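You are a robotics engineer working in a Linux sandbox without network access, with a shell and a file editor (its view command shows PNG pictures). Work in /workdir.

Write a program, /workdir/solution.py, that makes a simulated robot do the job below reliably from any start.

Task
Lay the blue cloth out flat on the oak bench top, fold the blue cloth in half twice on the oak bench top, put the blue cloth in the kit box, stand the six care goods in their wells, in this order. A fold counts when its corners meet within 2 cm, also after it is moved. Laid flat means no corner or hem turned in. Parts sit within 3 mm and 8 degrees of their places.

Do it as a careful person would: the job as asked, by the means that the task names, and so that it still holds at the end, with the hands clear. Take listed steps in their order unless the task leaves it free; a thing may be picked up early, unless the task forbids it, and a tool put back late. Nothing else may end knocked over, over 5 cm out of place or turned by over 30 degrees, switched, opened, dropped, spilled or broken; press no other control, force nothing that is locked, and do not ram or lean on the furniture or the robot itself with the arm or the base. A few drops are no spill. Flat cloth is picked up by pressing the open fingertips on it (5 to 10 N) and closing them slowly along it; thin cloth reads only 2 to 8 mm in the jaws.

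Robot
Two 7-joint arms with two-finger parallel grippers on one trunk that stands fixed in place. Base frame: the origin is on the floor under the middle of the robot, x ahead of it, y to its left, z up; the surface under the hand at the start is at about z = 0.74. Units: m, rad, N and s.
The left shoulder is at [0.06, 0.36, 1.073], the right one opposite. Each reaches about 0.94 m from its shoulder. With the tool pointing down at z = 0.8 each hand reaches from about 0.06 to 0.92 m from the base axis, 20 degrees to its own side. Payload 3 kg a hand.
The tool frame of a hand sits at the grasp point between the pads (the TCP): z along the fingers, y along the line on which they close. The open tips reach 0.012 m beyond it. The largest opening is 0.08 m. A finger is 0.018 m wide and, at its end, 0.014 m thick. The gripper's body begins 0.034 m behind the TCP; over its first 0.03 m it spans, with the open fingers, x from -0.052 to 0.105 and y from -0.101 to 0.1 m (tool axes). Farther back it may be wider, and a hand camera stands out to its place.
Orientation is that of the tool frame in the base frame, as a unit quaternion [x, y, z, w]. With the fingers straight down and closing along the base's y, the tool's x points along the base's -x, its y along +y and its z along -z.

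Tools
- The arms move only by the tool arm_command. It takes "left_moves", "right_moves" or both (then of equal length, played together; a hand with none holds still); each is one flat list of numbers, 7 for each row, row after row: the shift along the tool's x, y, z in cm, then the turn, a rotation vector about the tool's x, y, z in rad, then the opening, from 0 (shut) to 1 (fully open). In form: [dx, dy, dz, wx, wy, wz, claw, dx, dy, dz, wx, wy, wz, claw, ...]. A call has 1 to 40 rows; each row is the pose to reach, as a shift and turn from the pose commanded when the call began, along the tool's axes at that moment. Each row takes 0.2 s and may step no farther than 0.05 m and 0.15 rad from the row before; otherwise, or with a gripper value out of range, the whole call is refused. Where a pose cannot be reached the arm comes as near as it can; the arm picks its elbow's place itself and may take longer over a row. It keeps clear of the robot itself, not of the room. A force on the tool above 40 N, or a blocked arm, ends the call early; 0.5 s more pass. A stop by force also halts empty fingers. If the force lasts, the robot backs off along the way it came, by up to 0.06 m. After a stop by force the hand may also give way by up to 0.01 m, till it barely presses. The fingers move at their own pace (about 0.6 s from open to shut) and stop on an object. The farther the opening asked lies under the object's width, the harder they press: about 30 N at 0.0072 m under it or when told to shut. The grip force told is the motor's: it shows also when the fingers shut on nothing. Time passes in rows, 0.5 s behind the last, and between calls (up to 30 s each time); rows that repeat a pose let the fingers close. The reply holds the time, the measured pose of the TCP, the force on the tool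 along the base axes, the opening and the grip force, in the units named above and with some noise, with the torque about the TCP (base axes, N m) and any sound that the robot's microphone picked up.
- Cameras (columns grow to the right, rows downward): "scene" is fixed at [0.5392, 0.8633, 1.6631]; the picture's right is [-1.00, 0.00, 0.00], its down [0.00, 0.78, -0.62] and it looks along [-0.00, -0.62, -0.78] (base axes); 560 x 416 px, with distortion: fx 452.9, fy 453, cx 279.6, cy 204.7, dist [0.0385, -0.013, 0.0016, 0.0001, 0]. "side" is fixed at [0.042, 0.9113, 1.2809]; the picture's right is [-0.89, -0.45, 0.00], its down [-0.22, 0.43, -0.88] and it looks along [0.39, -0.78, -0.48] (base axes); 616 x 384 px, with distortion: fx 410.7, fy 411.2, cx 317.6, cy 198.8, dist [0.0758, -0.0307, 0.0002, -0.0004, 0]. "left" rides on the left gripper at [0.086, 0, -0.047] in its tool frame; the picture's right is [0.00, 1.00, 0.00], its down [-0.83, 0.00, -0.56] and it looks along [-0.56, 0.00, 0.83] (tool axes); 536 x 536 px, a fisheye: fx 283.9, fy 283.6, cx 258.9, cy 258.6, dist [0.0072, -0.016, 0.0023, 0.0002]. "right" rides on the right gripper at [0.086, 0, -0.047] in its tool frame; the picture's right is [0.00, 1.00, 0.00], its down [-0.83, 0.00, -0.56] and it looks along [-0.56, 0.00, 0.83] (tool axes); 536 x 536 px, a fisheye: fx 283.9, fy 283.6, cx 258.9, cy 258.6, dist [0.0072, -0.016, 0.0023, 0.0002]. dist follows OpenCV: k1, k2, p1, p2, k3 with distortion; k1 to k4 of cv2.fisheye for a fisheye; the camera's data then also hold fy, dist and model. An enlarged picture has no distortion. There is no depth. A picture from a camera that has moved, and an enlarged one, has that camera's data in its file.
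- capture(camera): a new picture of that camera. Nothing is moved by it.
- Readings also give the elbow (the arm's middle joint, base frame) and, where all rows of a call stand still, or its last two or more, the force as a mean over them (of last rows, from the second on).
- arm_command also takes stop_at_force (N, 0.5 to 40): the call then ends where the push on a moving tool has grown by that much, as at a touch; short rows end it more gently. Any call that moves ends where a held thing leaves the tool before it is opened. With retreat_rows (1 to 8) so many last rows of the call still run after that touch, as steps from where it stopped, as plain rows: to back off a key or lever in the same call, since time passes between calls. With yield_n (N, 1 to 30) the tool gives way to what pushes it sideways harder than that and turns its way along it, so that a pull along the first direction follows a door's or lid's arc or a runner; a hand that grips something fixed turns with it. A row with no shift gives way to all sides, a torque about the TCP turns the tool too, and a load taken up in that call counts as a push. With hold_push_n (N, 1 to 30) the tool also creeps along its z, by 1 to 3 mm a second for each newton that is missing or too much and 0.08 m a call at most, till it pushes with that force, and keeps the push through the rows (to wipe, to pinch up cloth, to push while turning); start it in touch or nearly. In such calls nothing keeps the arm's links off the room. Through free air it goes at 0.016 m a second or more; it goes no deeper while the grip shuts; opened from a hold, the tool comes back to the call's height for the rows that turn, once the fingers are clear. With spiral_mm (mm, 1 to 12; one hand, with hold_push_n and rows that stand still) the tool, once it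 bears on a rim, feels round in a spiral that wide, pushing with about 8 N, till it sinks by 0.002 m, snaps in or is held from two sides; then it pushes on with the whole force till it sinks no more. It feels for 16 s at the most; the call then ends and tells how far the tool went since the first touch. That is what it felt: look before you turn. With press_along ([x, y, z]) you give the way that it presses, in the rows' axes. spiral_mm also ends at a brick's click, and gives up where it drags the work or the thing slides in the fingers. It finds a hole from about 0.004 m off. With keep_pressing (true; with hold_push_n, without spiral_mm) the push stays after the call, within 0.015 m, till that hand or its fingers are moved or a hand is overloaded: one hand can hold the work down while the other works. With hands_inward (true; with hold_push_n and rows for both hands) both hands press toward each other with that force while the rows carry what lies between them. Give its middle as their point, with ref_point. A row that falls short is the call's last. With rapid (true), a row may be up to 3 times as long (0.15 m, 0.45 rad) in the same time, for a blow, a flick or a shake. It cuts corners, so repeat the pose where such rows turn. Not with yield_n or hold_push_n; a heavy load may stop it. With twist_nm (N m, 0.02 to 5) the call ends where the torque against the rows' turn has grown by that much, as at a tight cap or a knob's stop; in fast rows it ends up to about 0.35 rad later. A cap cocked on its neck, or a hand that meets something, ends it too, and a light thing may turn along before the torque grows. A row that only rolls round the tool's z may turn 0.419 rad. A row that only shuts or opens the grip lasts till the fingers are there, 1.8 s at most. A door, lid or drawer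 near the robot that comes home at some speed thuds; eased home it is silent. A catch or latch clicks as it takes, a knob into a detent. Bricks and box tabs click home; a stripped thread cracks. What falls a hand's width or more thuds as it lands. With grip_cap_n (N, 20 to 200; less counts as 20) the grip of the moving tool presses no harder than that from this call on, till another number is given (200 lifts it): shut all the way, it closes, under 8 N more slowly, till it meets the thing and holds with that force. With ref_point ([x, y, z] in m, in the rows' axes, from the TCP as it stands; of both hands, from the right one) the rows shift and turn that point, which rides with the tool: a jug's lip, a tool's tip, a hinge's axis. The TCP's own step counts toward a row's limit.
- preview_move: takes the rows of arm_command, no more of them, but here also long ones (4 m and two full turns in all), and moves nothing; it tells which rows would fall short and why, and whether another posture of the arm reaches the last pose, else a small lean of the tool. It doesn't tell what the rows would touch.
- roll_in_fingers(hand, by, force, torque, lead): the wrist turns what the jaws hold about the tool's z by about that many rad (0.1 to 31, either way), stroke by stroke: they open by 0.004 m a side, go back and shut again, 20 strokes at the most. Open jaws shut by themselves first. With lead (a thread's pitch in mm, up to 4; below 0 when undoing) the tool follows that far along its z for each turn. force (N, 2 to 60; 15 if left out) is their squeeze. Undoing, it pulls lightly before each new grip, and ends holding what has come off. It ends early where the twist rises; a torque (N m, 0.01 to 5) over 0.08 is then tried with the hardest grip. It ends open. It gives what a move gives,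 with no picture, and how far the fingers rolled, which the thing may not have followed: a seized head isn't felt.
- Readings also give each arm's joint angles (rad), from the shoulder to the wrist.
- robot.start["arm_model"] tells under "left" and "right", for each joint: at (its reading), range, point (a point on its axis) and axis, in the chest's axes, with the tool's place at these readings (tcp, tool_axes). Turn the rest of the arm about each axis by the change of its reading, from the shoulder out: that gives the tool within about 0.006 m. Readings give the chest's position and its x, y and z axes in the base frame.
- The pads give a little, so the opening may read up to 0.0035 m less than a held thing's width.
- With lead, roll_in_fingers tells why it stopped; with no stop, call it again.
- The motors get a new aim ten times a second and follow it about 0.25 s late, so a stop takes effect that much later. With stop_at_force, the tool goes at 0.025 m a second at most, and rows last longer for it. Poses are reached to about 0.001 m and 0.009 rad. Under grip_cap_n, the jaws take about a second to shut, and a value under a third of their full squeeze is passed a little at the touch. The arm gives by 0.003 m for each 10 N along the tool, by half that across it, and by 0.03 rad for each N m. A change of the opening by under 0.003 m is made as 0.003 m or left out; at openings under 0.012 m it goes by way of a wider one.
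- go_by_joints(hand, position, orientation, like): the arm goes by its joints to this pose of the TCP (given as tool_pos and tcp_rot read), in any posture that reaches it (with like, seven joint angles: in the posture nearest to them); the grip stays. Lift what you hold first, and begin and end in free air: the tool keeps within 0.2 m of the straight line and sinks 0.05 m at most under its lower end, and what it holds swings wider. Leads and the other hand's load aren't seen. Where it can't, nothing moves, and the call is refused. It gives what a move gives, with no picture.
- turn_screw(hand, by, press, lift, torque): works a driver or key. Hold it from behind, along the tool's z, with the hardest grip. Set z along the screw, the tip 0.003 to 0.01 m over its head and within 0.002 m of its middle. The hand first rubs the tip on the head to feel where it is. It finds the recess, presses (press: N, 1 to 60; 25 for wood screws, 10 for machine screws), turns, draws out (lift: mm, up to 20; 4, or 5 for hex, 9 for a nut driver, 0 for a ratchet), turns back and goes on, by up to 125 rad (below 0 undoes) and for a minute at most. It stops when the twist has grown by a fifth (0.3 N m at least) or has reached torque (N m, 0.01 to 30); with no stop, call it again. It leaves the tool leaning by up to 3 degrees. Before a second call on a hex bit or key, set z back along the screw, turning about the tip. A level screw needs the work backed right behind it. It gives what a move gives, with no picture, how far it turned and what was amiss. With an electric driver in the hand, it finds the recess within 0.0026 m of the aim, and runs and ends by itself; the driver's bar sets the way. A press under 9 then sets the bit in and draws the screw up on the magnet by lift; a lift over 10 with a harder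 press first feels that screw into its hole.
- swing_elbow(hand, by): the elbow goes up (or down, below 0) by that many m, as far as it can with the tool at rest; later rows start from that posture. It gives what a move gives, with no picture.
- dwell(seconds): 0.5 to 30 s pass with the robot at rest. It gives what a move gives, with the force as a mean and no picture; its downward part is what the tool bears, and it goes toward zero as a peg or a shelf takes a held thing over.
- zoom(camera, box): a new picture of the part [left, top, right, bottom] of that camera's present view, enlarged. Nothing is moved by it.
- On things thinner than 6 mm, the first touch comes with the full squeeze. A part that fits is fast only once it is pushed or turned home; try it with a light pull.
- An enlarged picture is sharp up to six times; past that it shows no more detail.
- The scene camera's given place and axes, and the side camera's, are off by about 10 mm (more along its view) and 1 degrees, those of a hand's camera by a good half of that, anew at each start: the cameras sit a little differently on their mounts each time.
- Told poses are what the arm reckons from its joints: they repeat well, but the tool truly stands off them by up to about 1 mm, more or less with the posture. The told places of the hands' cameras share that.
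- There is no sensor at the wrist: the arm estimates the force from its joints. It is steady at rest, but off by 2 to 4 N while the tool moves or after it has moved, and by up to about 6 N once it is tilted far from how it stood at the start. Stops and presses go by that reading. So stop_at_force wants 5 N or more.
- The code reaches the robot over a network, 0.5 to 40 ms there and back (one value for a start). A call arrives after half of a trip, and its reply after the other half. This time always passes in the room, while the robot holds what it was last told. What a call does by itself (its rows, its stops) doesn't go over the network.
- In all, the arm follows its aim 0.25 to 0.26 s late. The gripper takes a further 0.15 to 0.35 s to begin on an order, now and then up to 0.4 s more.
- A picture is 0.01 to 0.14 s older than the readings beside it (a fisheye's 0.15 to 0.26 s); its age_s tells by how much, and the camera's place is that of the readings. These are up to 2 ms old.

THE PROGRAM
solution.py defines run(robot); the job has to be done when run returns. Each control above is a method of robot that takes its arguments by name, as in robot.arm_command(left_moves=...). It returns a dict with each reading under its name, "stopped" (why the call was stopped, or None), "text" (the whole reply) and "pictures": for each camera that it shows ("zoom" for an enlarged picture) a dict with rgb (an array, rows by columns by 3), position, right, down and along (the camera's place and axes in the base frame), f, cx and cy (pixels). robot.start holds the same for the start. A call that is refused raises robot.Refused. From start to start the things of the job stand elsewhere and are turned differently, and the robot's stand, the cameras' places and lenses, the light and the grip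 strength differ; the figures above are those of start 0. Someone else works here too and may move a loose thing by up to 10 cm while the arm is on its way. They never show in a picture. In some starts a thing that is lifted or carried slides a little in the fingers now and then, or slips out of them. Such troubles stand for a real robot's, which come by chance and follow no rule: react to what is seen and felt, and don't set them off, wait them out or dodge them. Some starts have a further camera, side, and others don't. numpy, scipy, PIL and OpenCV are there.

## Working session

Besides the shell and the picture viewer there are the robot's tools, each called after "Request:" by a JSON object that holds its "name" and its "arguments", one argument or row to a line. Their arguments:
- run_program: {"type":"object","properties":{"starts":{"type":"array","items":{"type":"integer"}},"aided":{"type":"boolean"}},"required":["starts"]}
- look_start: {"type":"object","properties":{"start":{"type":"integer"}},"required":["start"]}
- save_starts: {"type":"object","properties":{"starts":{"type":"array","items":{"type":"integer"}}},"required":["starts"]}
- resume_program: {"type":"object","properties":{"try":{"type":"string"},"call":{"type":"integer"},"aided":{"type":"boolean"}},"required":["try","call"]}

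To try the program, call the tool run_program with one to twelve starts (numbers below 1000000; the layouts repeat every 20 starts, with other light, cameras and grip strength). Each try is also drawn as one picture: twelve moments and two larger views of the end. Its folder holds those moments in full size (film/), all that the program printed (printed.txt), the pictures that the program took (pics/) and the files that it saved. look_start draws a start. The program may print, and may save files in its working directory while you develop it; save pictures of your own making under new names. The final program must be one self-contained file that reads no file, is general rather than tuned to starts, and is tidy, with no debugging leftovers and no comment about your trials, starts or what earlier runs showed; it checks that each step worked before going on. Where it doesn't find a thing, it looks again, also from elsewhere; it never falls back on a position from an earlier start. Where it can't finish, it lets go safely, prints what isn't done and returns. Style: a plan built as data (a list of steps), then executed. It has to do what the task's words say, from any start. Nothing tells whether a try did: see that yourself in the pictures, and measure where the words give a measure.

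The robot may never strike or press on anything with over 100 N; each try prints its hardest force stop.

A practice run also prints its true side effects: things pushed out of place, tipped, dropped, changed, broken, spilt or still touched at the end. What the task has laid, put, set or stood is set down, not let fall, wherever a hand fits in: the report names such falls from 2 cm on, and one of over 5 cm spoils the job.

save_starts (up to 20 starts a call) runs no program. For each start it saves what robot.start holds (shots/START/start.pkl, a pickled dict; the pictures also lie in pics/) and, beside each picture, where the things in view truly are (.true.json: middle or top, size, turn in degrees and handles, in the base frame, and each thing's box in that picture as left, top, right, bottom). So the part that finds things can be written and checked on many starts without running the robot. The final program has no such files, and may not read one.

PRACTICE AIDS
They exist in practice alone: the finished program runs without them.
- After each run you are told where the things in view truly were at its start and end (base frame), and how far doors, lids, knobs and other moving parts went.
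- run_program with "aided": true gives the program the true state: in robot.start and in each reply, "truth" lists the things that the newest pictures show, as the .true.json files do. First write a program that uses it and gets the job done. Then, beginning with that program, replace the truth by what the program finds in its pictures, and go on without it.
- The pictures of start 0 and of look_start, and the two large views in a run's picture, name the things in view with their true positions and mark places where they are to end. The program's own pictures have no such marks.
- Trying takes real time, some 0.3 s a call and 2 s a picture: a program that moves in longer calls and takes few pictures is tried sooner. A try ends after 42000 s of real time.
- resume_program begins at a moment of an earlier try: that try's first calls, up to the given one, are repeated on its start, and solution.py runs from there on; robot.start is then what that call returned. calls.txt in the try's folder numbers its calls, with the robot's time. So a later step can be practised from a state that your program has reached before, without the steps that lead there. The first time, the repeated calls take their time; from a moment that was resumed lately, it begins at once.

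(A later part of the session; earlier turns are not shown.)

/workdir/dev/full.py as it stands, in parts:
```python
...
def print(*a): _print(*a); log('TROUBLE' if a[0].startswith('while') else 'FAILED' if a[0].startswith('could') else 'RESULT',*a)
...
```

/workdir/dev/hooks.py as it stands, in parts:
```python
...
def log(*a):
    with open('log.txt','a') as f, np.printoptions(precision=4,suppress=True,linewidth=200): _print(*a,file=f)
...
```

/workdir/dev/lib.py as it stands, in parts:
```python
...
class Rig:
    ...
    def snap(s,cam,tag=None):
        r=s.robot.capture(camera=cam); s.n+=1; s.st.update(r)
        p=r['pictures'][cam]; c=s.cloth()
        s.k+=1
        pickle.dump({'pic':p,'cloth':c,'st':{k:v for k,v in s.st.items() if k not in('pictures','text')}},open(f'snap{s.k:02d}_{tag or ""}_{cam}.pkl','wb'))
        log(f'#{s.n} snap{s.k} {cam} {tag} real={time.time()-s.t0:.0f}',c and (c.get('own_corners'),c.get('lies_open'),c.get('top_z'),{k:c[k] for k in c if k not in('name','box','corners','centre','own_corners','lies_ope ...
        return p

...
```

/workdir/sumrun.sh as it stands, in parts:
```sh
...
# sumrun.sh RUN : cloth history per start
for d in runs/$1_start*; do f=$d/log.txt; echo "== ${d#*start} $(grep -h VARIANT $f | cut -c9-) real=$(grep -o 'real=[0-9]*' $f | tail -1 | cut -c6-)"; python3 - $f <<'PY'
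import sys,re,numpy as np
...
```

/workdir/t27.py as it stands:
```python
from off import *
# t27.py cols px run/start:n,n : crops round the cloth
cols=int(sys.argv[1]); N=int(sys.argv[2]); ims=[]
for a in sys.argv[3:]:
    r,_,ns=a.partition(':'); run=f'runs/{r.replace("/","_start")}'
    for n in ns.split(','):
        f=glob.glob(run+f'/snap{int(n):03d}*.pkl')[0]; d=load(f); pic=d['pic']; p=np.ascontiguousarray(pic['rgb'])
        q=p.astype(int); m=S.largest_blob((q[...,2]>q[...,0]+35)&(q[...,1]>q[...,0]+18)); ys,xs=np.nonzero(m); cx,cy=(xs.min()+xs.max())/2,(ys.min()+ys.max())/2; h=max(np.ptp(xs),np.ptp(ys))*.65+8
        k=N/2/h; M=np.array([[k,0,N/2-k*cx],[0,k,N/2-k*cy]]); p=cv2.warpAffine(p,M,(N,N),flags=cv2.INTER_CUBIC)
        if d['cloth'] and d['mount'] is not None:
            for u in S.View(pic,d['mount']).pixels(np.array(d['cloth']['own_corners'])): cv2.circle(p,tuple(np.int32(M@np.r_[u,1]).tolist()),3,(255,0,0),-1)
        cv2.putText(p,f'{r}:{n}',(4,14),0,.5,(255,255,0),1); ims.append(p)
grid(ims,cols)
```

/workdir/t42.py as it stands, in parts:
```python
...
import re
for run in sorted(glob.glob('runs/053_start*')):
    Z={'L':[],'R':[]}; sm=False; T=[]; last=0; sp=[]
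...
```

View /workdir/v/s.png

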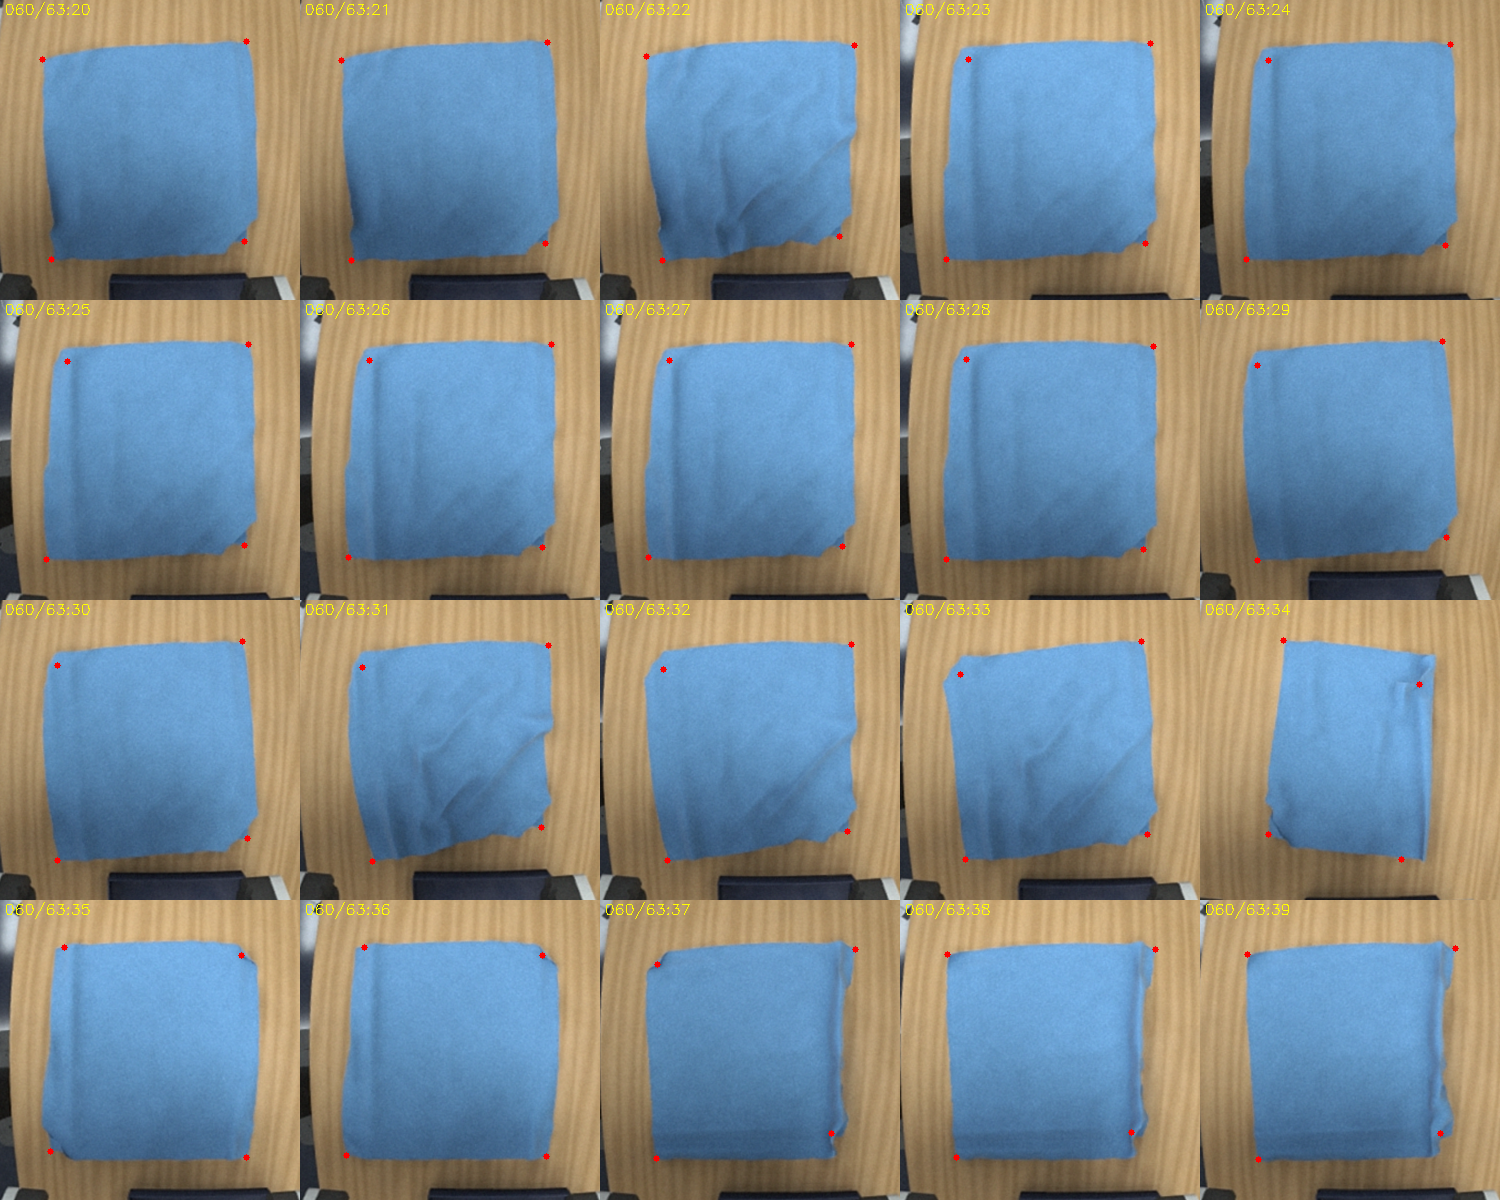

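```bash
cd /workdir && cat > t43.py <<'E'
from off import *
import re,sys
# the last look before each fold 1: tips and truth
for run in sorted(glob.glob('runs/060_start*')+glob.glob('runs/053_start*')):
    L=open(run+'/log.txt').read().split('\n'); last=None; snap=None
    for l in L:
        m=re.match(r'#\d+ snap(\d+)',l)
        if m: snap=int(m.group(1))
        if l.startswith('SHAPE'):
            w=l.split()
            if w[1].isdigit(): last=(snap,l)
            if w[1]=='f1':
                print(run[5:],last[0],last[1][last[1].index('area'):last[1].index('[[')],'-> f1',snap,l[l.index('top'):l.index('[[')])
E
python3 t43.py; cat off.py
```

```text
053_start61 42 area 0.969 frame [287 289] miss 4 [283 280 283 285] [401 399] | open 0.97 top 0.755 [283 281 280 285 398 401]  -> f1 43 top 0.755 [287  10 282   7 284 285] 
053_start66 23 area 0.949 frame [287 287] miss 10 [279 279 278 278] [387 402] | open 0.97 top 0.746 [284 283 284 283 393 408]  -> f1 24 top 0.763 [  5 285   6 288 283 290] 
053_start66 32 area 0.956 frame [283 288] miss 8 [278 280 281 279] [401 390] | open 0.98 top 0.75 [282 282 287 284 405 396]  -> f1 33 top 0.756 [287   7 287   7 292 282] 
053_start66 47 area 0.95 frame [285 291] miss 12 [280 274 282 282] [388 403] | open 0.97 top 0.751 [286 277 281 284 408 389]  -> f1 48 top 0.755 [286  10 287   9 295 278] 
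053_start69 24 area 0.979 frame [286 291] miss 7 [284 285 282 282] [404 397] | open 0.97 top 0.749 [284 283 284 282 405 395]  -> f1 25 top 0.762 [ 11 284   7 286 288 282] 
053_start69 49 area 0.948 frame [285 294] miss 15 [282 280 277 279] [388 403] | open 0.94 top 0.755 [275 274 283 281 388 398]  -> f1 50 top 0.758 [  8 283   3 281 278 286] 
053_start70 29 area 0.975 frame [289 290] miss 7 [285 287 284 278] [400 402] | open 0.96 top 0.756 [281 278 285 276 394 398]  -> f1 30 top 0.754 [289  10 284   5 286 287] 
053_start72 34 area 1.012 frame [290 291] miss 4 [288 287 285 289] [405 408] | open 1.0 top 0.747 [286 285 285 284 403 403]  -> f1 35 top 0.753 [288   9 285   3 286 287] 
053_start72 42 area 0.999 frame [290 291] miss 4 [287 288 286 283] [404 406] | open 0.99 top 0.749 [287 287 286 283 407 401]  -> f1 43 top 0.759 [  5 287   6 284 289 282] 
060_start60 33 area 0.951 frame [286 288] miss 9 [274 275 279 275] [392 389] | open 0.96 top 0.753 [274 273 282 283 394 392]  -> f1 34 top 0.755 [272  21 283   3 285 270] 
060_start61 35 area 0.996 frame [287 290] miss 7 [283 282 285 281] [396 404] | open 1.0 top 0.747 [282 284 285 280 398 400]  -> f1 36 top 0.754 [284   3 286  10 285 285] 
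060_start61 44 area 0.999 frame [287 291] miss 6 [282 284 282 283] [405 396] | open 0.99 top 0.752 [281 280 283 283 399 399]  -> f1 45 top 0.754 [270  22 284   9 285 269] 
060_start62 24 area 0.986 frame [286 289] miss 8 [279 281 282 281] [393 402] | open 0.99 top 0.749 [286 282 283 286 406 398]  -> f1 25 top 0.755 [  8 287   5 286 288 285] 
060_start66 25 area 0.955 frame [284 293] miss 16 [279 283 281 275] [388 403] | open 0.95 top 0.751 [274 279 285 281 404 388]  -> f1 26 top 0.757 [282   7 284   7 289 277] 
060_start66 35 area 0.999 frame [286 291] miss 6 [279 280 285 283] [399 398] | open 1.0 top 0.748 [286 278 284 286 399 402]  -> f1 36 top 0.753 [286   7 283   7 285 284] 
060_start68 38 area 1.007 frame [289 294] miss 9 [286 285 281 279] [400 400] | open 0.99 top 0.749 [283 280 280 279 398 395]  -> f1 39 top 0.753 [286   9 279   5 283 282] 
060_start69 24 area 0.969 frame [287 296] miss 15 [278 282 280 280] [403 389] | open 0.97 top 0.751 [277 277 283 282 391 400]  -> f1 25 top 0.752 [287  11 284   4 280 291] 
060_start77 23 area 0.976 frame [285 290] miss 9 [282 278 281 275] [389 401] | open 0.97 top 0.758 [278 273 285 282 391 399]  -> f1 24 top 0.754 [ 24 267   6 284 280 271] 
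import pickle,glob,sys,numpy as np,cv2,types
from PIL import Image
np.set_printoptions(precision=2,suppress=True,linewidth=200)
S=types.ModuleType('S'); exec(compile(''.join(open(f).read() for f in sorted(glob.glob('src/*.py'))),'src','exec'),S.__dict__)
def load(f): return pickle.load(open(f,'rb'))
def snaps(run,pat): return [load(f) for f in sorted(glob.glob(f'{run}/snap*{pat}*.pkl'))]
def runs(n): return sorted(glob.glob(f'runs/{n:03d}_start*'),key=lambda r:int(r.split('start')[1]))
def true(sid): 
    return {t['name']:t for t in __import__('json').load(open(glob.glob(f'shots/{sid%20}/pics/*scene.true.json')[0]))['things']}
def grid(ims,cols,out='v/s.png'):
    h=max(i.shape[0] for i in ims);w=max(i.shape[1] for i in ims); W=np.zeros((-(-len(ims)//cols)*h,cols*w,3),np.uint8)
    for k,i in enumerate(ims):
        i=np.clip(i,0,255).astype(np.uint8)
        if i.ndim==2: i=np.dstack([i]*3)
        W[k//cols*h:k//cols*h+i.shape[0],k%cols*w:k%cols*w+i.shape[1]]=i
    Image.fromarray(W).save(out)
```

```bash
cd /workdir && python3 t27.py 4 380 060/60:33,34 060/61:44,45 060/77:23,24 060/69:24,25 060/66:25,26 060/62:24,25
```

```text
(no output)
```

View /workdir/v/s.png

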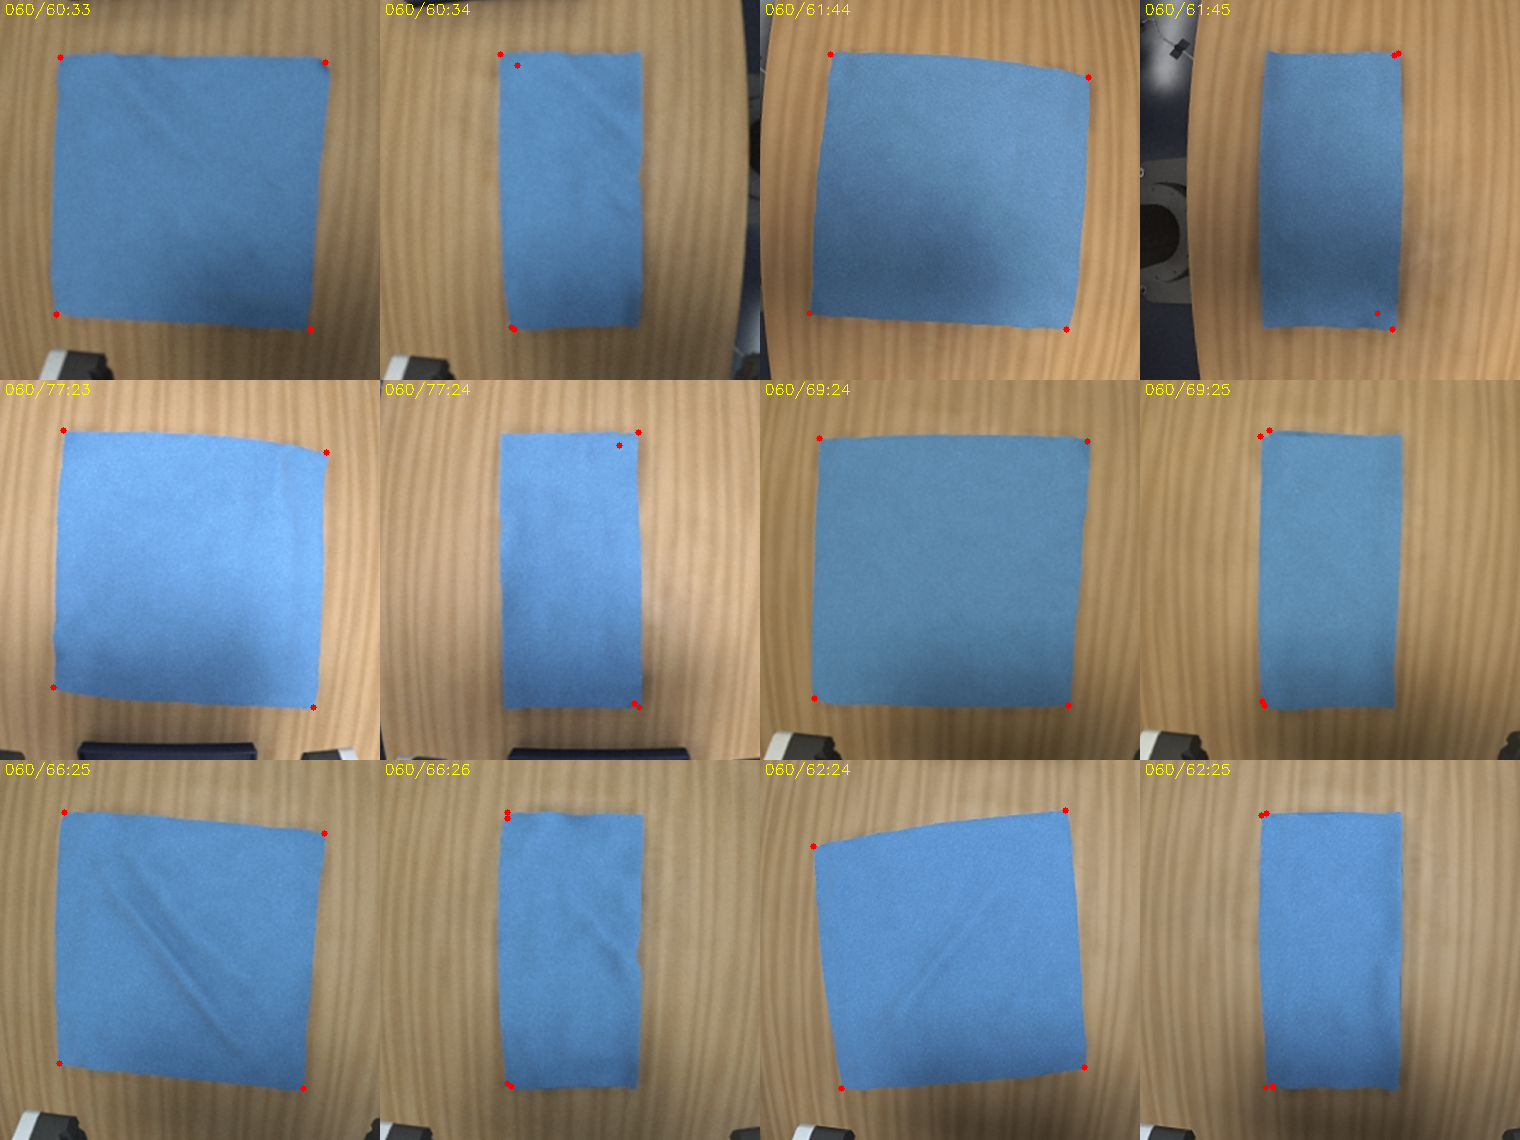

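```bash
cd /workdir && ls -la --time-style=+%d.%H:%M dev/*.py | awk '{print $6,$7}' | sort | tr '\n' ' '; echo; cat dev/fold.py | cut -c1-260; ls runs | sed 's/_start.*//' | uniq -c | awk '{printf "%s:%s ",$2,$1}'
```

```text
01.02:31 dev/k.py 01.02:59 dev/cyc.py 01.02:59 dev/full.py 30.21:33 dev/e1.py 30.21:36 dev/e2.py 30.21:50 dev/e3.py 30.22:12 dev/e4.py 30.22:12 dev/lib.py 30.22:49 dev/e5.py 30.23:02 dev/e6.py 30.23:31 dev/goods_test.py 30.23:36 dev/e7.py 31.00:09 dev/e8.py 31.00:13 dev/e9.py 31.03:14 dev/e11.py 31.03:49 dev/e10.py 31.03:49 dev/fold.py 31.04:51 dev/e12.py 31.14:33 dev/res.py 31.18:30 dev/y.py 31.18:52 dev/x.py 31.18:52 dev/z.py 31.19:36 dev/hooks.py 
def fold(self,centre,across,pair_end,facing,end,gap,force=7,sweep=.13,low=.105,wipe=True):
    arms=self.arms; turn=wrap(pair_end-heading(across)); width=norm(across); way=unit(facing)
    found=self.pinch_pair([(centre+SIDE[h]*across/2,heading(across),gap) for h in HANDS])
    if not found: raise Trouble('no pair')
    poses=found[1]; log('FOLD',[np.array(p) for p in poses.values()],turn)
    self.pinch(poses,force=force)
    top=BENCH_Z+.165; start=end-way*(sweep+.12)
    arms.go(self.carry(poses,[(centre,top,0,width)]+[(centre+(start-centre)*k,top,turn*k,width) for k in(.33,.67,1)]),step=.025,rest=2)
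    self.check_hold(HANDS)
    arms.look('left'); c=np.array(_TR['blue cloth']['own_corners']); log('hang',np.int32(np.c_[turned(c[:,:2]-start,-facing),c[:,2]-top]*1000).tolist())
    arms.go(self.carry(poses,[(start,BENCH_Z+.15,turn,width),(end-.12*way,BENCH_Z+low,turn,width),(end-.015*way,TOUCH_Z+.012,turn,width),(end,TOUCH_Z+.003,turn,width)]),step=.025)
    if wipe: self.slip_off(HANDS,way)
    else:
        arms.set_gap(HANDS,.02); arms.go({h:[within_reach(h,shifted(arms.pose(h),SIDE[h]*.03*unit(pair_end),.08))] for h in HANDS},step=.02)
    self.spine=(end,facing)
def midline(s):
    c=np.array([v.xy for v in s.corners]); m=(c+np.roll(c,-1,0))/2
    across=max((m[0]-m[2],m[1]-m[3]),key=lambda d:abs(d[1])); return c.mean(0),across*np.sign(across[1])*(1-.044/norm(across))
def drag(self,lift=.055,back=.012,ahead=.04,tip=.003):
    arms,room=self.arms,self.room; R='right'; xy,facing=self.spine; way=unit(facing); gap=back+ahead
    pose=min((p for c,p in self.pinch_poses(R,xy+way*(ahead-back)/2,facing+np.pi/2,gap)),key=lambda p:abs(pitch_of(p))+.01*abs(p.yaw))
    pose=pose._replace(z=BENCH_Z+TIP+tip); self.come_down({R:pose})
    arms.go({R:[shifted(pose,(xy-xy_of(pose))*k)._replace(gap=gap*(1-k)) for k in np.linspace(0,1,7)]},rest=3); log('regrip',arms.gap(R)); arms.look(R)
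    self.check_hold([R]); pose=arms.pose(R); into=unit(room.box_heading()); turn=wrap(room.box_heading()-facing)
    at=lambda d,z,k=1:Pose(*(room.bay+into*d),z,pose.yaw+turn*k,0,0,0.)
    z=BENCH_Z+TIP+lift
    arms.go({R:[shifted(pose,way*.03,.015),at(-.17,z),at(-.06,z)]},step=.02); arms.look(R); arms.call('capture',camera='scene')
    arms.go({R:[at(-.01,z),at(.04,BENCH_Z+TIP+.016),at(.052,BENCH_Z+TIP+.011)]},step=.02)
    arms.set_gap([R],.018); arms.go({R:[shifted(arms.pose(R),(0,0),.1)]},step=.02)
def strip_line(s,toward):
    c=np.array([v.xy for v in s.corners]); m=(c+np.roll(c,-1,0))/2
    across=min((m[0]-m[2],m[1]-m[3]),key=norm); return c.mean(0),across*np.sign(across@toward)
def fold_one(self,centre,across,facing,end,gap,force=7,sweep=.16,low=.095,stroke=0,roll=0):
    arms=self.arms; R='right'; way=unit(facing); turn=wrap(facing+np.pi/2-heading(across),0,np.pi)
    pose=self.pinch_poses(R,centre,heading(across),gap)[0][1]; log('FOLD1',np.array(pose),turn)
    self.pinch({R:pose},force=force); top=BENCH_Z+.165; start=end-way*(sweep+.12)
    at=lambda xy,z,k=1:within_reach(R,Pose(*xy,z,pose.yaw+turn*k,0,0,0.))
    arms.go({R:[at(centre,top,0),at(start,top)]},step=.025,rest=2)
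    arms.look(R); c=np.array(_TR['blue cloth']['own_corners']); log('hang',np.int32(np.c_[turned(c[:,:2]-start,-facing),c[:,2]-top]*1000).tolist())
    lean=lambda p,k:p._replace(lean_x=p.lean_x-way[0]*k,lean_y=p.lean_y-way[1]*k)
    if roll:
        h=BENCH_Z+.103*np.sin(roll)-.034*np.cos(roll)+.012
        arms.go({R:[at(start,BENCH_Z+.15),lean(at(end-.12*way,BENCH_Z+low),roll),lean(at(end-.02*way,h),roll),lean(at(end,h),roll)]},step=.025)
        arms.set_gap([R],.016); arms.go({R:[shifted(arms.pose(R),way*.02,.005),shifted(arms.pose(R),way*.05,.05)]},step=.015); self.spine=(end,facing); return
    arms.go({R:[at(start,BENCH_Z+.15),at(end-.12*way,BENCH_Z+low),at(end-.015*way,TOUCH_Z+.012),at(end,TOUCH_Z+.003)]},step=.025)
    arms.set_gap([R],.02)
    if stroke:
        arms.move({R:[shifted(arms.pose(R),way*stroke)]},step=.003,lead=7,hold_push_n=4)
    arms.go({R:[shifted(arms.pose(R),(0,0),.08)]},step=.02); self.spine=(end,facing)
def drag2(self,s,deep=.022,gap=.034,force=6,lift=.055,last=.062):
    arms,room=self.arms,self.room; R='right'; into=unit(room.box_heading())
    c=np.array([v.xy for v in s.corners]); a,b=c[np.argsort(-c@into)[:2]]; way=unit(wrap(heading(a-b)+np.pi/2,heading(into),np.pi))
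    edge=s.points[np.abs(cross(s.points-(a+b)/2,way))<.01]; edge=edge[np.argmax(edge@way)]; line=(a+b)/2+way*((edge-(a+b)/2)@way-deep)
    pose=self.pinch_poses(R,line+way*gap/2,heading(way)+np.pi/2,gap)[0][1]
    self.pinch({R:pose._replace(z=pose.z+.004)},{R:-way*gap/2},force); arms.look(R)
    pose=arms.pose(R); turn=wrap(heading(into)-heading(way))
    at=lambda d,z,k=1:Pose(*(room.bay+into*d),z,pose.yaw+turn*k,0,0,0.)
    z=BENCH_Z+TIP+lift
    arms.go({R:[shifted(pose,way*.03,.005),at(-.17,z),at(-.06,z),at(-.02,z),at(.045,BENCH_Z+TIP+.016),at(last,BENCH_Z+TIP+.011)]},step=.02)
    arms.set_gap([R],.024); arms.go({R:[shifted(arms.pose(R),(0,0),.1)]},step=.02)
def gather(self,poses,force=9,narrow=.028,up=.016):
    arms=self.arms; self.come_down(poses)
    arms.move({h:[p] for h,p in poses.items()},rest=5,hold_push_n=force)
    arms.move({h:[p._replace(z=arms.pose(h).z,gap=g) for g in np.linspace(p.gap,narrow,4)] for h,p in poses.items()},lead=2,rest=5,hold_push_n=force)
    arms.move({h:[shifted(arms.pose(h),(0,0),up)] for h in poses},step=.006,rest=1)
    arms.set_gap(poses,0.); log('gathered',{h:arms.gap(h) for h in poses})
def fold_g(self,centre,across,facing,end,gap=.08,sweep=.16,low=.105,rel=.02,zend=.003,**g):
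    arms=self.arms; R='right'; way=unit(facing); turn=wrap(facing+np.pi/2-heading(across),0,np.pi)
    pose=self.pinch_poses(R,centre,heading(across),gap)[0][1]; log('FOLD1',np.array(pose),turn)
    gather(self,{R:pose},**g); top=BENCH_Z+.17; start=end-way*(sweep+.13)
    at=lambda xy,z,k=1:within_reach(R,Pose(*xy,z,pose.yaw+turn*k,0,0,0.))
    arms.go({R:[at(centre,top,0),at(start,top)]},step=.025,rest=2)
    arms.look(R); c=np.array(_TR['blue cloth']['own_corners']); log('hang',arms.gap(R),np.int32(np.c_[turned(c[:,:2]-start,-facing),c[:,2]-top]*1000).tolist())
    arms.go({R:[at(start,BENCH_Z+.16),at(end-.13*way,BENCH_Z+low),at(end-.015*way,TOUCH_Z+.012),at(end,TOUCH_Z+zend)]},step=.025)
    arms.set_gap([R],rel)
    arms.go({R:[shifted(arms.pose(R),(0,0),.08)]},step=.02); self.spine=(end,facing)
002:1 003:4 004:9 005:8 006:12 007:8 008:12 009:1 010:1 011:12 012:1 013:1 014:1 015:1 016:1 017:1 018:1 019:1 020:1 021:1 022:1 023:1 024:1 025:1 026:1 027:1 028:1 029:1 030:1 031:1 032:1 033:1 034:1 035:1 036:1 037:12 038:12 039:12 040:1 041:1 042:1 043:1 044:1 045:1 046:1 047:1 048:1 049:1 050:1 051:12 052:1 053:12 054:1 055:1 056:1 057:1 058:1 059:1 060:12 
```

```bash
cd /workdir && cat dev/e9.py dev/e12.py | cut -c1-220
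```

```text
def report(tag,s):
    c=np.array(_TR['blue cloth']['own_corners'])
    log('SHAPE',tag,'area',round(s.area/CLOTH_SIDE**2,3),'frame',np.int32(norm(np.array(s.sides))*1000),'miss',int(s.missing*1000),*((np.int32(s.spans(1)*1000),np.int32(s.spans(2)[:2]*1000)) if s.shows_four_corners() els
def let_go(a):
    hs=[h for h in HANDS if a.asked_gap[h]==0]
    if hs:
        if any(a.gap(h)>.0007 for h in hs): a.move({h:[within_reach(h,a.pose(h)._replace(z=min(a.pose(h).z,.80)))] for h in hs})
        a.set_gap(hs,.05)
    a.part_hands()
def clear_square(a,room):
    G=Goods(a,room); TAG[0]='aside'
    for k in range(2):
      for g in GOODS:
        try:
            if g not in room.goods: room.overview([g])
            if room.goods[g][1]>room.work[1]-.26: G.pick(g); G.set_aside(g)
        except Trouble as e:
            log('TROUBLE',e); a.move({'right':[a.pose('right')._replace(z=CLEAR_Z)]})
            if G.holds(g): return False
    return True
def sticky(robot,sid):
    a=Arms(robot); Y='yellow wax stick'; R='right'; rng=np.random.default_rng(sid); TAG[0]='st'
    def where():
        r=_call(a,'capture',camera=R); t=[t for t in r['truth'] if t['name']==Y]
        return (np.array(t[0]['centre']),t[0]['tilt']) if t else (None,None)
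    c=np.array(thing(robot,Y)['centre']); others=np.array([[*t['centre'][:2],.02,.81] for t in robot.start['truth'] if 'foot_top_z' in t and t['name']!=Y and t.get('size',[1])[0]<.06])
    my=middle_yaw(R,c[:2]); yaws=[y for y in my+np.arange(-2,2,.1) if clearance(Pose(*c[:2],.774,y,0,0,.036),others,(9,-9))>.004]
    y0=min(yaws,key=lambda y:abs(y-my+.6)); a.travel({'left':parked('left'),R:Pose(*c[:2],.84,y0,0,0,.036)}); c,_=where()
    for n in range(90):
        h=(.041,.034,.0555)[n%3]; yaw=rng.choice([y for y in yaws if abs(y-y0)<.25])
        p=Pose(*(c[:2]+rng.normal(0,.0012,2)),BENCH_Z+h,yaw,0,0,.036)
        a.go({R:[p._replace(z=a.pose(R).z),p]},step=.02); a.set_gap([R],0.0); o=a.gap(R); p=p._replace(gap=0.0)
        a.move({R:[shifted(p,(0,0),.008),shifted(p,(0,0),.003)]}); a.move({R:[shifted(p,(0,0),-.002)]},step=.0025,rest=1,stop_at_force=6)
        a.set_gap([R],.036); a.go({R:[shifted(a.pose(R),(0,0),.012)]}); c,tilt=where(); stuck=c[2]>.773
        log('CYCLE',h,o,'STUCK' if stuck else 'free',tilt,np.round(turned(c[:2]-xy_of(a.pose(R)),-yaw)*1000,1))
        if tilt>20: return
        for amp,push in((.06,12),(.12,12),(.12,20),(.18,25),(.25,25)):
            if not stuck: break
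            a.move({R:[shifted(a.pose(R),(0,0),-.014)]},step=.0025,rest=1,stop_at_force=6)
            p=a.pose(R); ax=unit(p.yaw+np.pi/2)
            a.move({R:[shifted(p,-ax*h*k)._replace(lean_x=ax[0]*k,lean_y=ax[1]*k) for k in amp*np.array([.5,1,.5,0,-.5,-1,-.5,0])]},lead=4,hold_push_n=push)
            for k in range(2): a.move({R:[shifted(p,(0,0),.012)]},step=.01)
            c,tilt=where(); stuck=c[2]>.773; log('ROCK',amp,push,stuck,tilt)
        if stuck or tilt>20: return
def run(robot):
    sid=start_id(robot)
    if sid in(6,9,10,14): return sticky(robot,sid)
    a=Arms(robot); room=Room(a)
    TAG[0]='survey'; room.survey(); log('edges',room.edges,'bay',room.bay,'work',room.work)
    if not clear_square(a,room): return
    C=Cloth(a,room); flat=False; pulls=0
    for k in range(10):
        try:
            TAG[0]=f'see{k}'; s=C.see(); report(k,s); TAG[0]=f'op{k}'
            if C.is_flat(s): flat=True; break
            if k==9: break
            if s.shows_four_corners() and pulls<3:
                pulls+=1; log('PULL'); C.pull_diagonal(s,*[(.03,.006),(.04,.04)][sid%2]); continue
            poses=C.best_pair(s); pulls=0
            if poses: log('R2',[np.array(p) for p in poses.values()]); C.stretch_and_lay(s,poses)
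            else: log('TOW'); C.tow(s)
        except Trouble as e: log('TROUBLE',e); let_go(a)
    if not flat and s.area<.85*CLOTH_SIDE**2: return
    try:
        TAG[0]='f1'; C.fold_across(s); TAG[0]='see_f1'; s=C.see(); report('f1',s)
        TAG[0]='f2'; C.fold_along(s,[.06,.044][sid//2%2]); TAG[0]='see_f2'; s=C.see(); report('f2',s)
        TAG[0]='box'; C.stow(s); TAG[0]='see_box'; a.travel({'left':parked('left'),'right':view_pose(room.bay,0,.3,.4)}); a.look('right'); report('box',s)
    except Trouble as e: log('TROUBLE',e); let_go(a)
def run(robot):
    V=variant(); a,room,C=rebuild(robot,V['base'])
    TAG[0]='see'; s=C.see(); report('pre',s)
    c=np.array(_TR['blue cloth']['own_corners']); mid=c[:,:2].mean(0); k=3
    frame=s.centre+np.array([i*s.sides[0]+j*s.sides[1] for i in(-.5,.5) for j in(-.5,.5)]); tip=frame[np.argmin(norm(frame-c[k,:2]))]
    out=unit(heading(tip-s.centre)); h='right' if tip[1]<room.work[1] else 'left'
    def show(tag):
        TAG[0]='see_'+tag; a.go({h:[shifted(a.pose(h),(0,0),.03)]})
        a.go({h:[within_reach(h,view_pose(tip-out*.02,a.pose(h).yaw,.13,.3))]},rest=1); a.look(h)
        q=np.array(_TR['blue cloth']['own_corners'])[k]; log(tag,'tip out/side/z',np.round(1000*np.r_[turned(q[:2]-tip,-heading(out)),q[2]-BENCH_Z]),_TR['blue cloth']['lies_open'])
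    for op in V['ops']:
        if op[0]=='iron':
            _,inset,g,F=op; pose=C.pinch_poses(h,tip-out*inset,heading(out)+np.pi/2,0.)[0][1]; C.come_down({h:pose})
            a.move({h:[shifted(pose,out*g/2*t)._replace(gap=g*t) for t in np.linspace(0,1,9)]},lead=3,rest=3,hold_push_n=F); show('iron')
        if op[0]=='drag':
            _,inset,d,F=op; pose=C.pinch_poses(h,tip-out*inset,heading(out),0.)[0][1]; C.come_down({h:pose})
            a.move({h:[shifted(pose,-out*d*t) for t in np.linspace(0,1,9)]},lead=4,rest=1,hold_push_n=F); show('drag')
        if op[0]=='stamp':
            _,i0,i1,F=op; pose=C.pinch_poses(h,tip-out*i0,heading(out)+np.pi/2,0.)[0][1]; C.come_down({h:pose})
            end=shifted(pose,out*(i0-i1),-.002); a.go({h:[shifted(pose,(0,0),-.002),end]},step=.008)
            a.move({h:[end]},rest=5,hold_push_n=F); show('stamp')
        if op[0]=='lay':
            _,kw=op; vs=sorted(s.corners,key=lambda v:v.xy[0]); vs=sorted(vs[:2] if kw.pop('near',1) else vs[2:],key=lambda v:-v.xy[1])
            lay2(C,s,C.pinch_pair([C.spot_at(v) for v in vs],(0,-.4,.4))[1],**kw)
            TAG[0]='see'; s=C.see(); report('lay',s)
            c=np.array(_TR['blue cloth']['own_corners']); log('z',c[:,2])
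            frame=s.centre+np.array([i*s.sides[0]+j*s.sides[1] for i in(-.5,.5) for j in(-.5,.5)]); tip=frame[np.argmin(norm(frame-c[k,:2]))]
            out=unit(heading(tip-s.centre)); h='right' if tip[1]<room.work[1] else 'left'
    TAG[0]='see'; s=C.see(); report('post',s)
def lay2(self,shape,poses,shake=0,flip=0):
        arms, work = self.arms, self.room.work
        across = xy_of(poses["left"]) - xy_of(poses["right"])
        turn = wrap(np.pi / 2 - heading(across))
        forward = np.sign(cross(across, shape.middle - xy_of(poses["right"])))*(-1 if flip else 1)
        give = {h: PINCH_GAP / 2 * abs(cross(unit(p.yaw), across)) / norm(across) for h, p in poses.items()}
        self.pinch(poses, {h: -SIDE[h] * give[h] * across / norm(across) * (norm(across) > 0.2) for h in HANDS})
        left, right = (xy_of(arms.pose(h)) for h in HANDS)
        middle, width = (left + right) / 2, norm(left - right)
        end = work + [forward * (CLOTH_SIDE / 2 - 0.03), 0]
        start, top = end - [forward * 0.33, -0.02], BENCH_Z + 0.31
        arms.go(self.carry(poses, [(middle + (start - middle) * k ** 2, 0.84 + (top - 0.84) * k ** 0.5, turn * k, width) for k in np.linspace(0.1, 1, 5)]))
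        arms.move(self.carry(poses, [(start, top, turn, 0.35)]), step=0.005, stop_at_force=6)
        width = norm(xy_of(arms.pose("left")) - xy_of(arms.pose("right")))
        TAG[0]='hang'; arms.look('right')
        if shake:
            arms.move(self.carry(poses,[(start+[forward*shake*k,0],top+.02,turn,width-.01) for k in (0,1,0,1,0,1,0,1,0)]),step=.149,rest=6,rapid=True); arms.look('right')
        arms.go(self.carry(poses, [(start + (end - start) * k, BENCH_Z + z, turn, width)
                                   for k, z in ((0,.29),(0.35, 0.235), (0.92, 0.035), (1, 0.03 if flip else .018))]), step=0.035)
        if flip:
            arms.set_gap(HANDS,.04); arms.go({h:[shifted(arms.pose(h),(forward*.03,0),.08)] for h in HANDS})
        else: self.press_and_slide({h: np.array([forward * 0.015, SIDE[h] * give[h]]) for h in HANDS}, PINCH_GAP)
```

```bash
cd /workdir && cat t38.py; ls runs/060_start{60,66,68,77}/*g-{c,hang,top,side}* | sed 's/runs.060_start//' | tr '\n' ' '
```

```text
from off import *
# t38.py cols px run/start:n,n : whole pictures
cols=int(sys.argv[1]); N=int(sys.argv[2]); ims=[]
for a in sys.argv[3:]:
    r,_,ns=a.partition(':'); run=f'runs/{r.replace("/","_start")}'
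    for n in ns.split(','):
        f=glob.glob(run+f'/snap{int(n):03d}*.pkl')[0]; d=load(f); p=np.ascontiguousarray(d['pic']['rgb']); k=N/max(p.shape[:2])
        p=cv2.resize(p,None,fx=k,fy=k,interpolation=cv2.INTER_CUBIC); cv2.putText(p,f'{r}:{n}',(4,14),0,.5,(255,255,0),1); ims.append(p)
grid(ims,cols)
60/snap042_g-c_left.pkl 60/snap043_g-hang_left.pkl 60/snap045_g-top_left.pkl 60/snap046_g-side_left.pkl 66/snap042_g-c_left.pkl 66/snap046_g-c_left.pkl 66/snap047_g-hang_left.pkl 66/snap049_g-top_left.pkl 66/snap050_g-side_left.pkl 68/snap047_g-c_left.pkl 68/snap048_g-hang_left.pkl 68/snap050_g-top_left.pkl 68/snap051_g-side_left.pkl 77/snap032_g-c_left.pkl 77/snap033_g-hang_left.pkl 77/snap035_g-top_left.pkl 77/snap036_g-side_left.pkl 
```

```bash
cd /workdir && python3 t38.py 4 400 060/60:42,43,45,46 060/66:46,47,49,50 060/68:47,48,50,51 060/77:32,33,35,36
```

```text
(no output)
```

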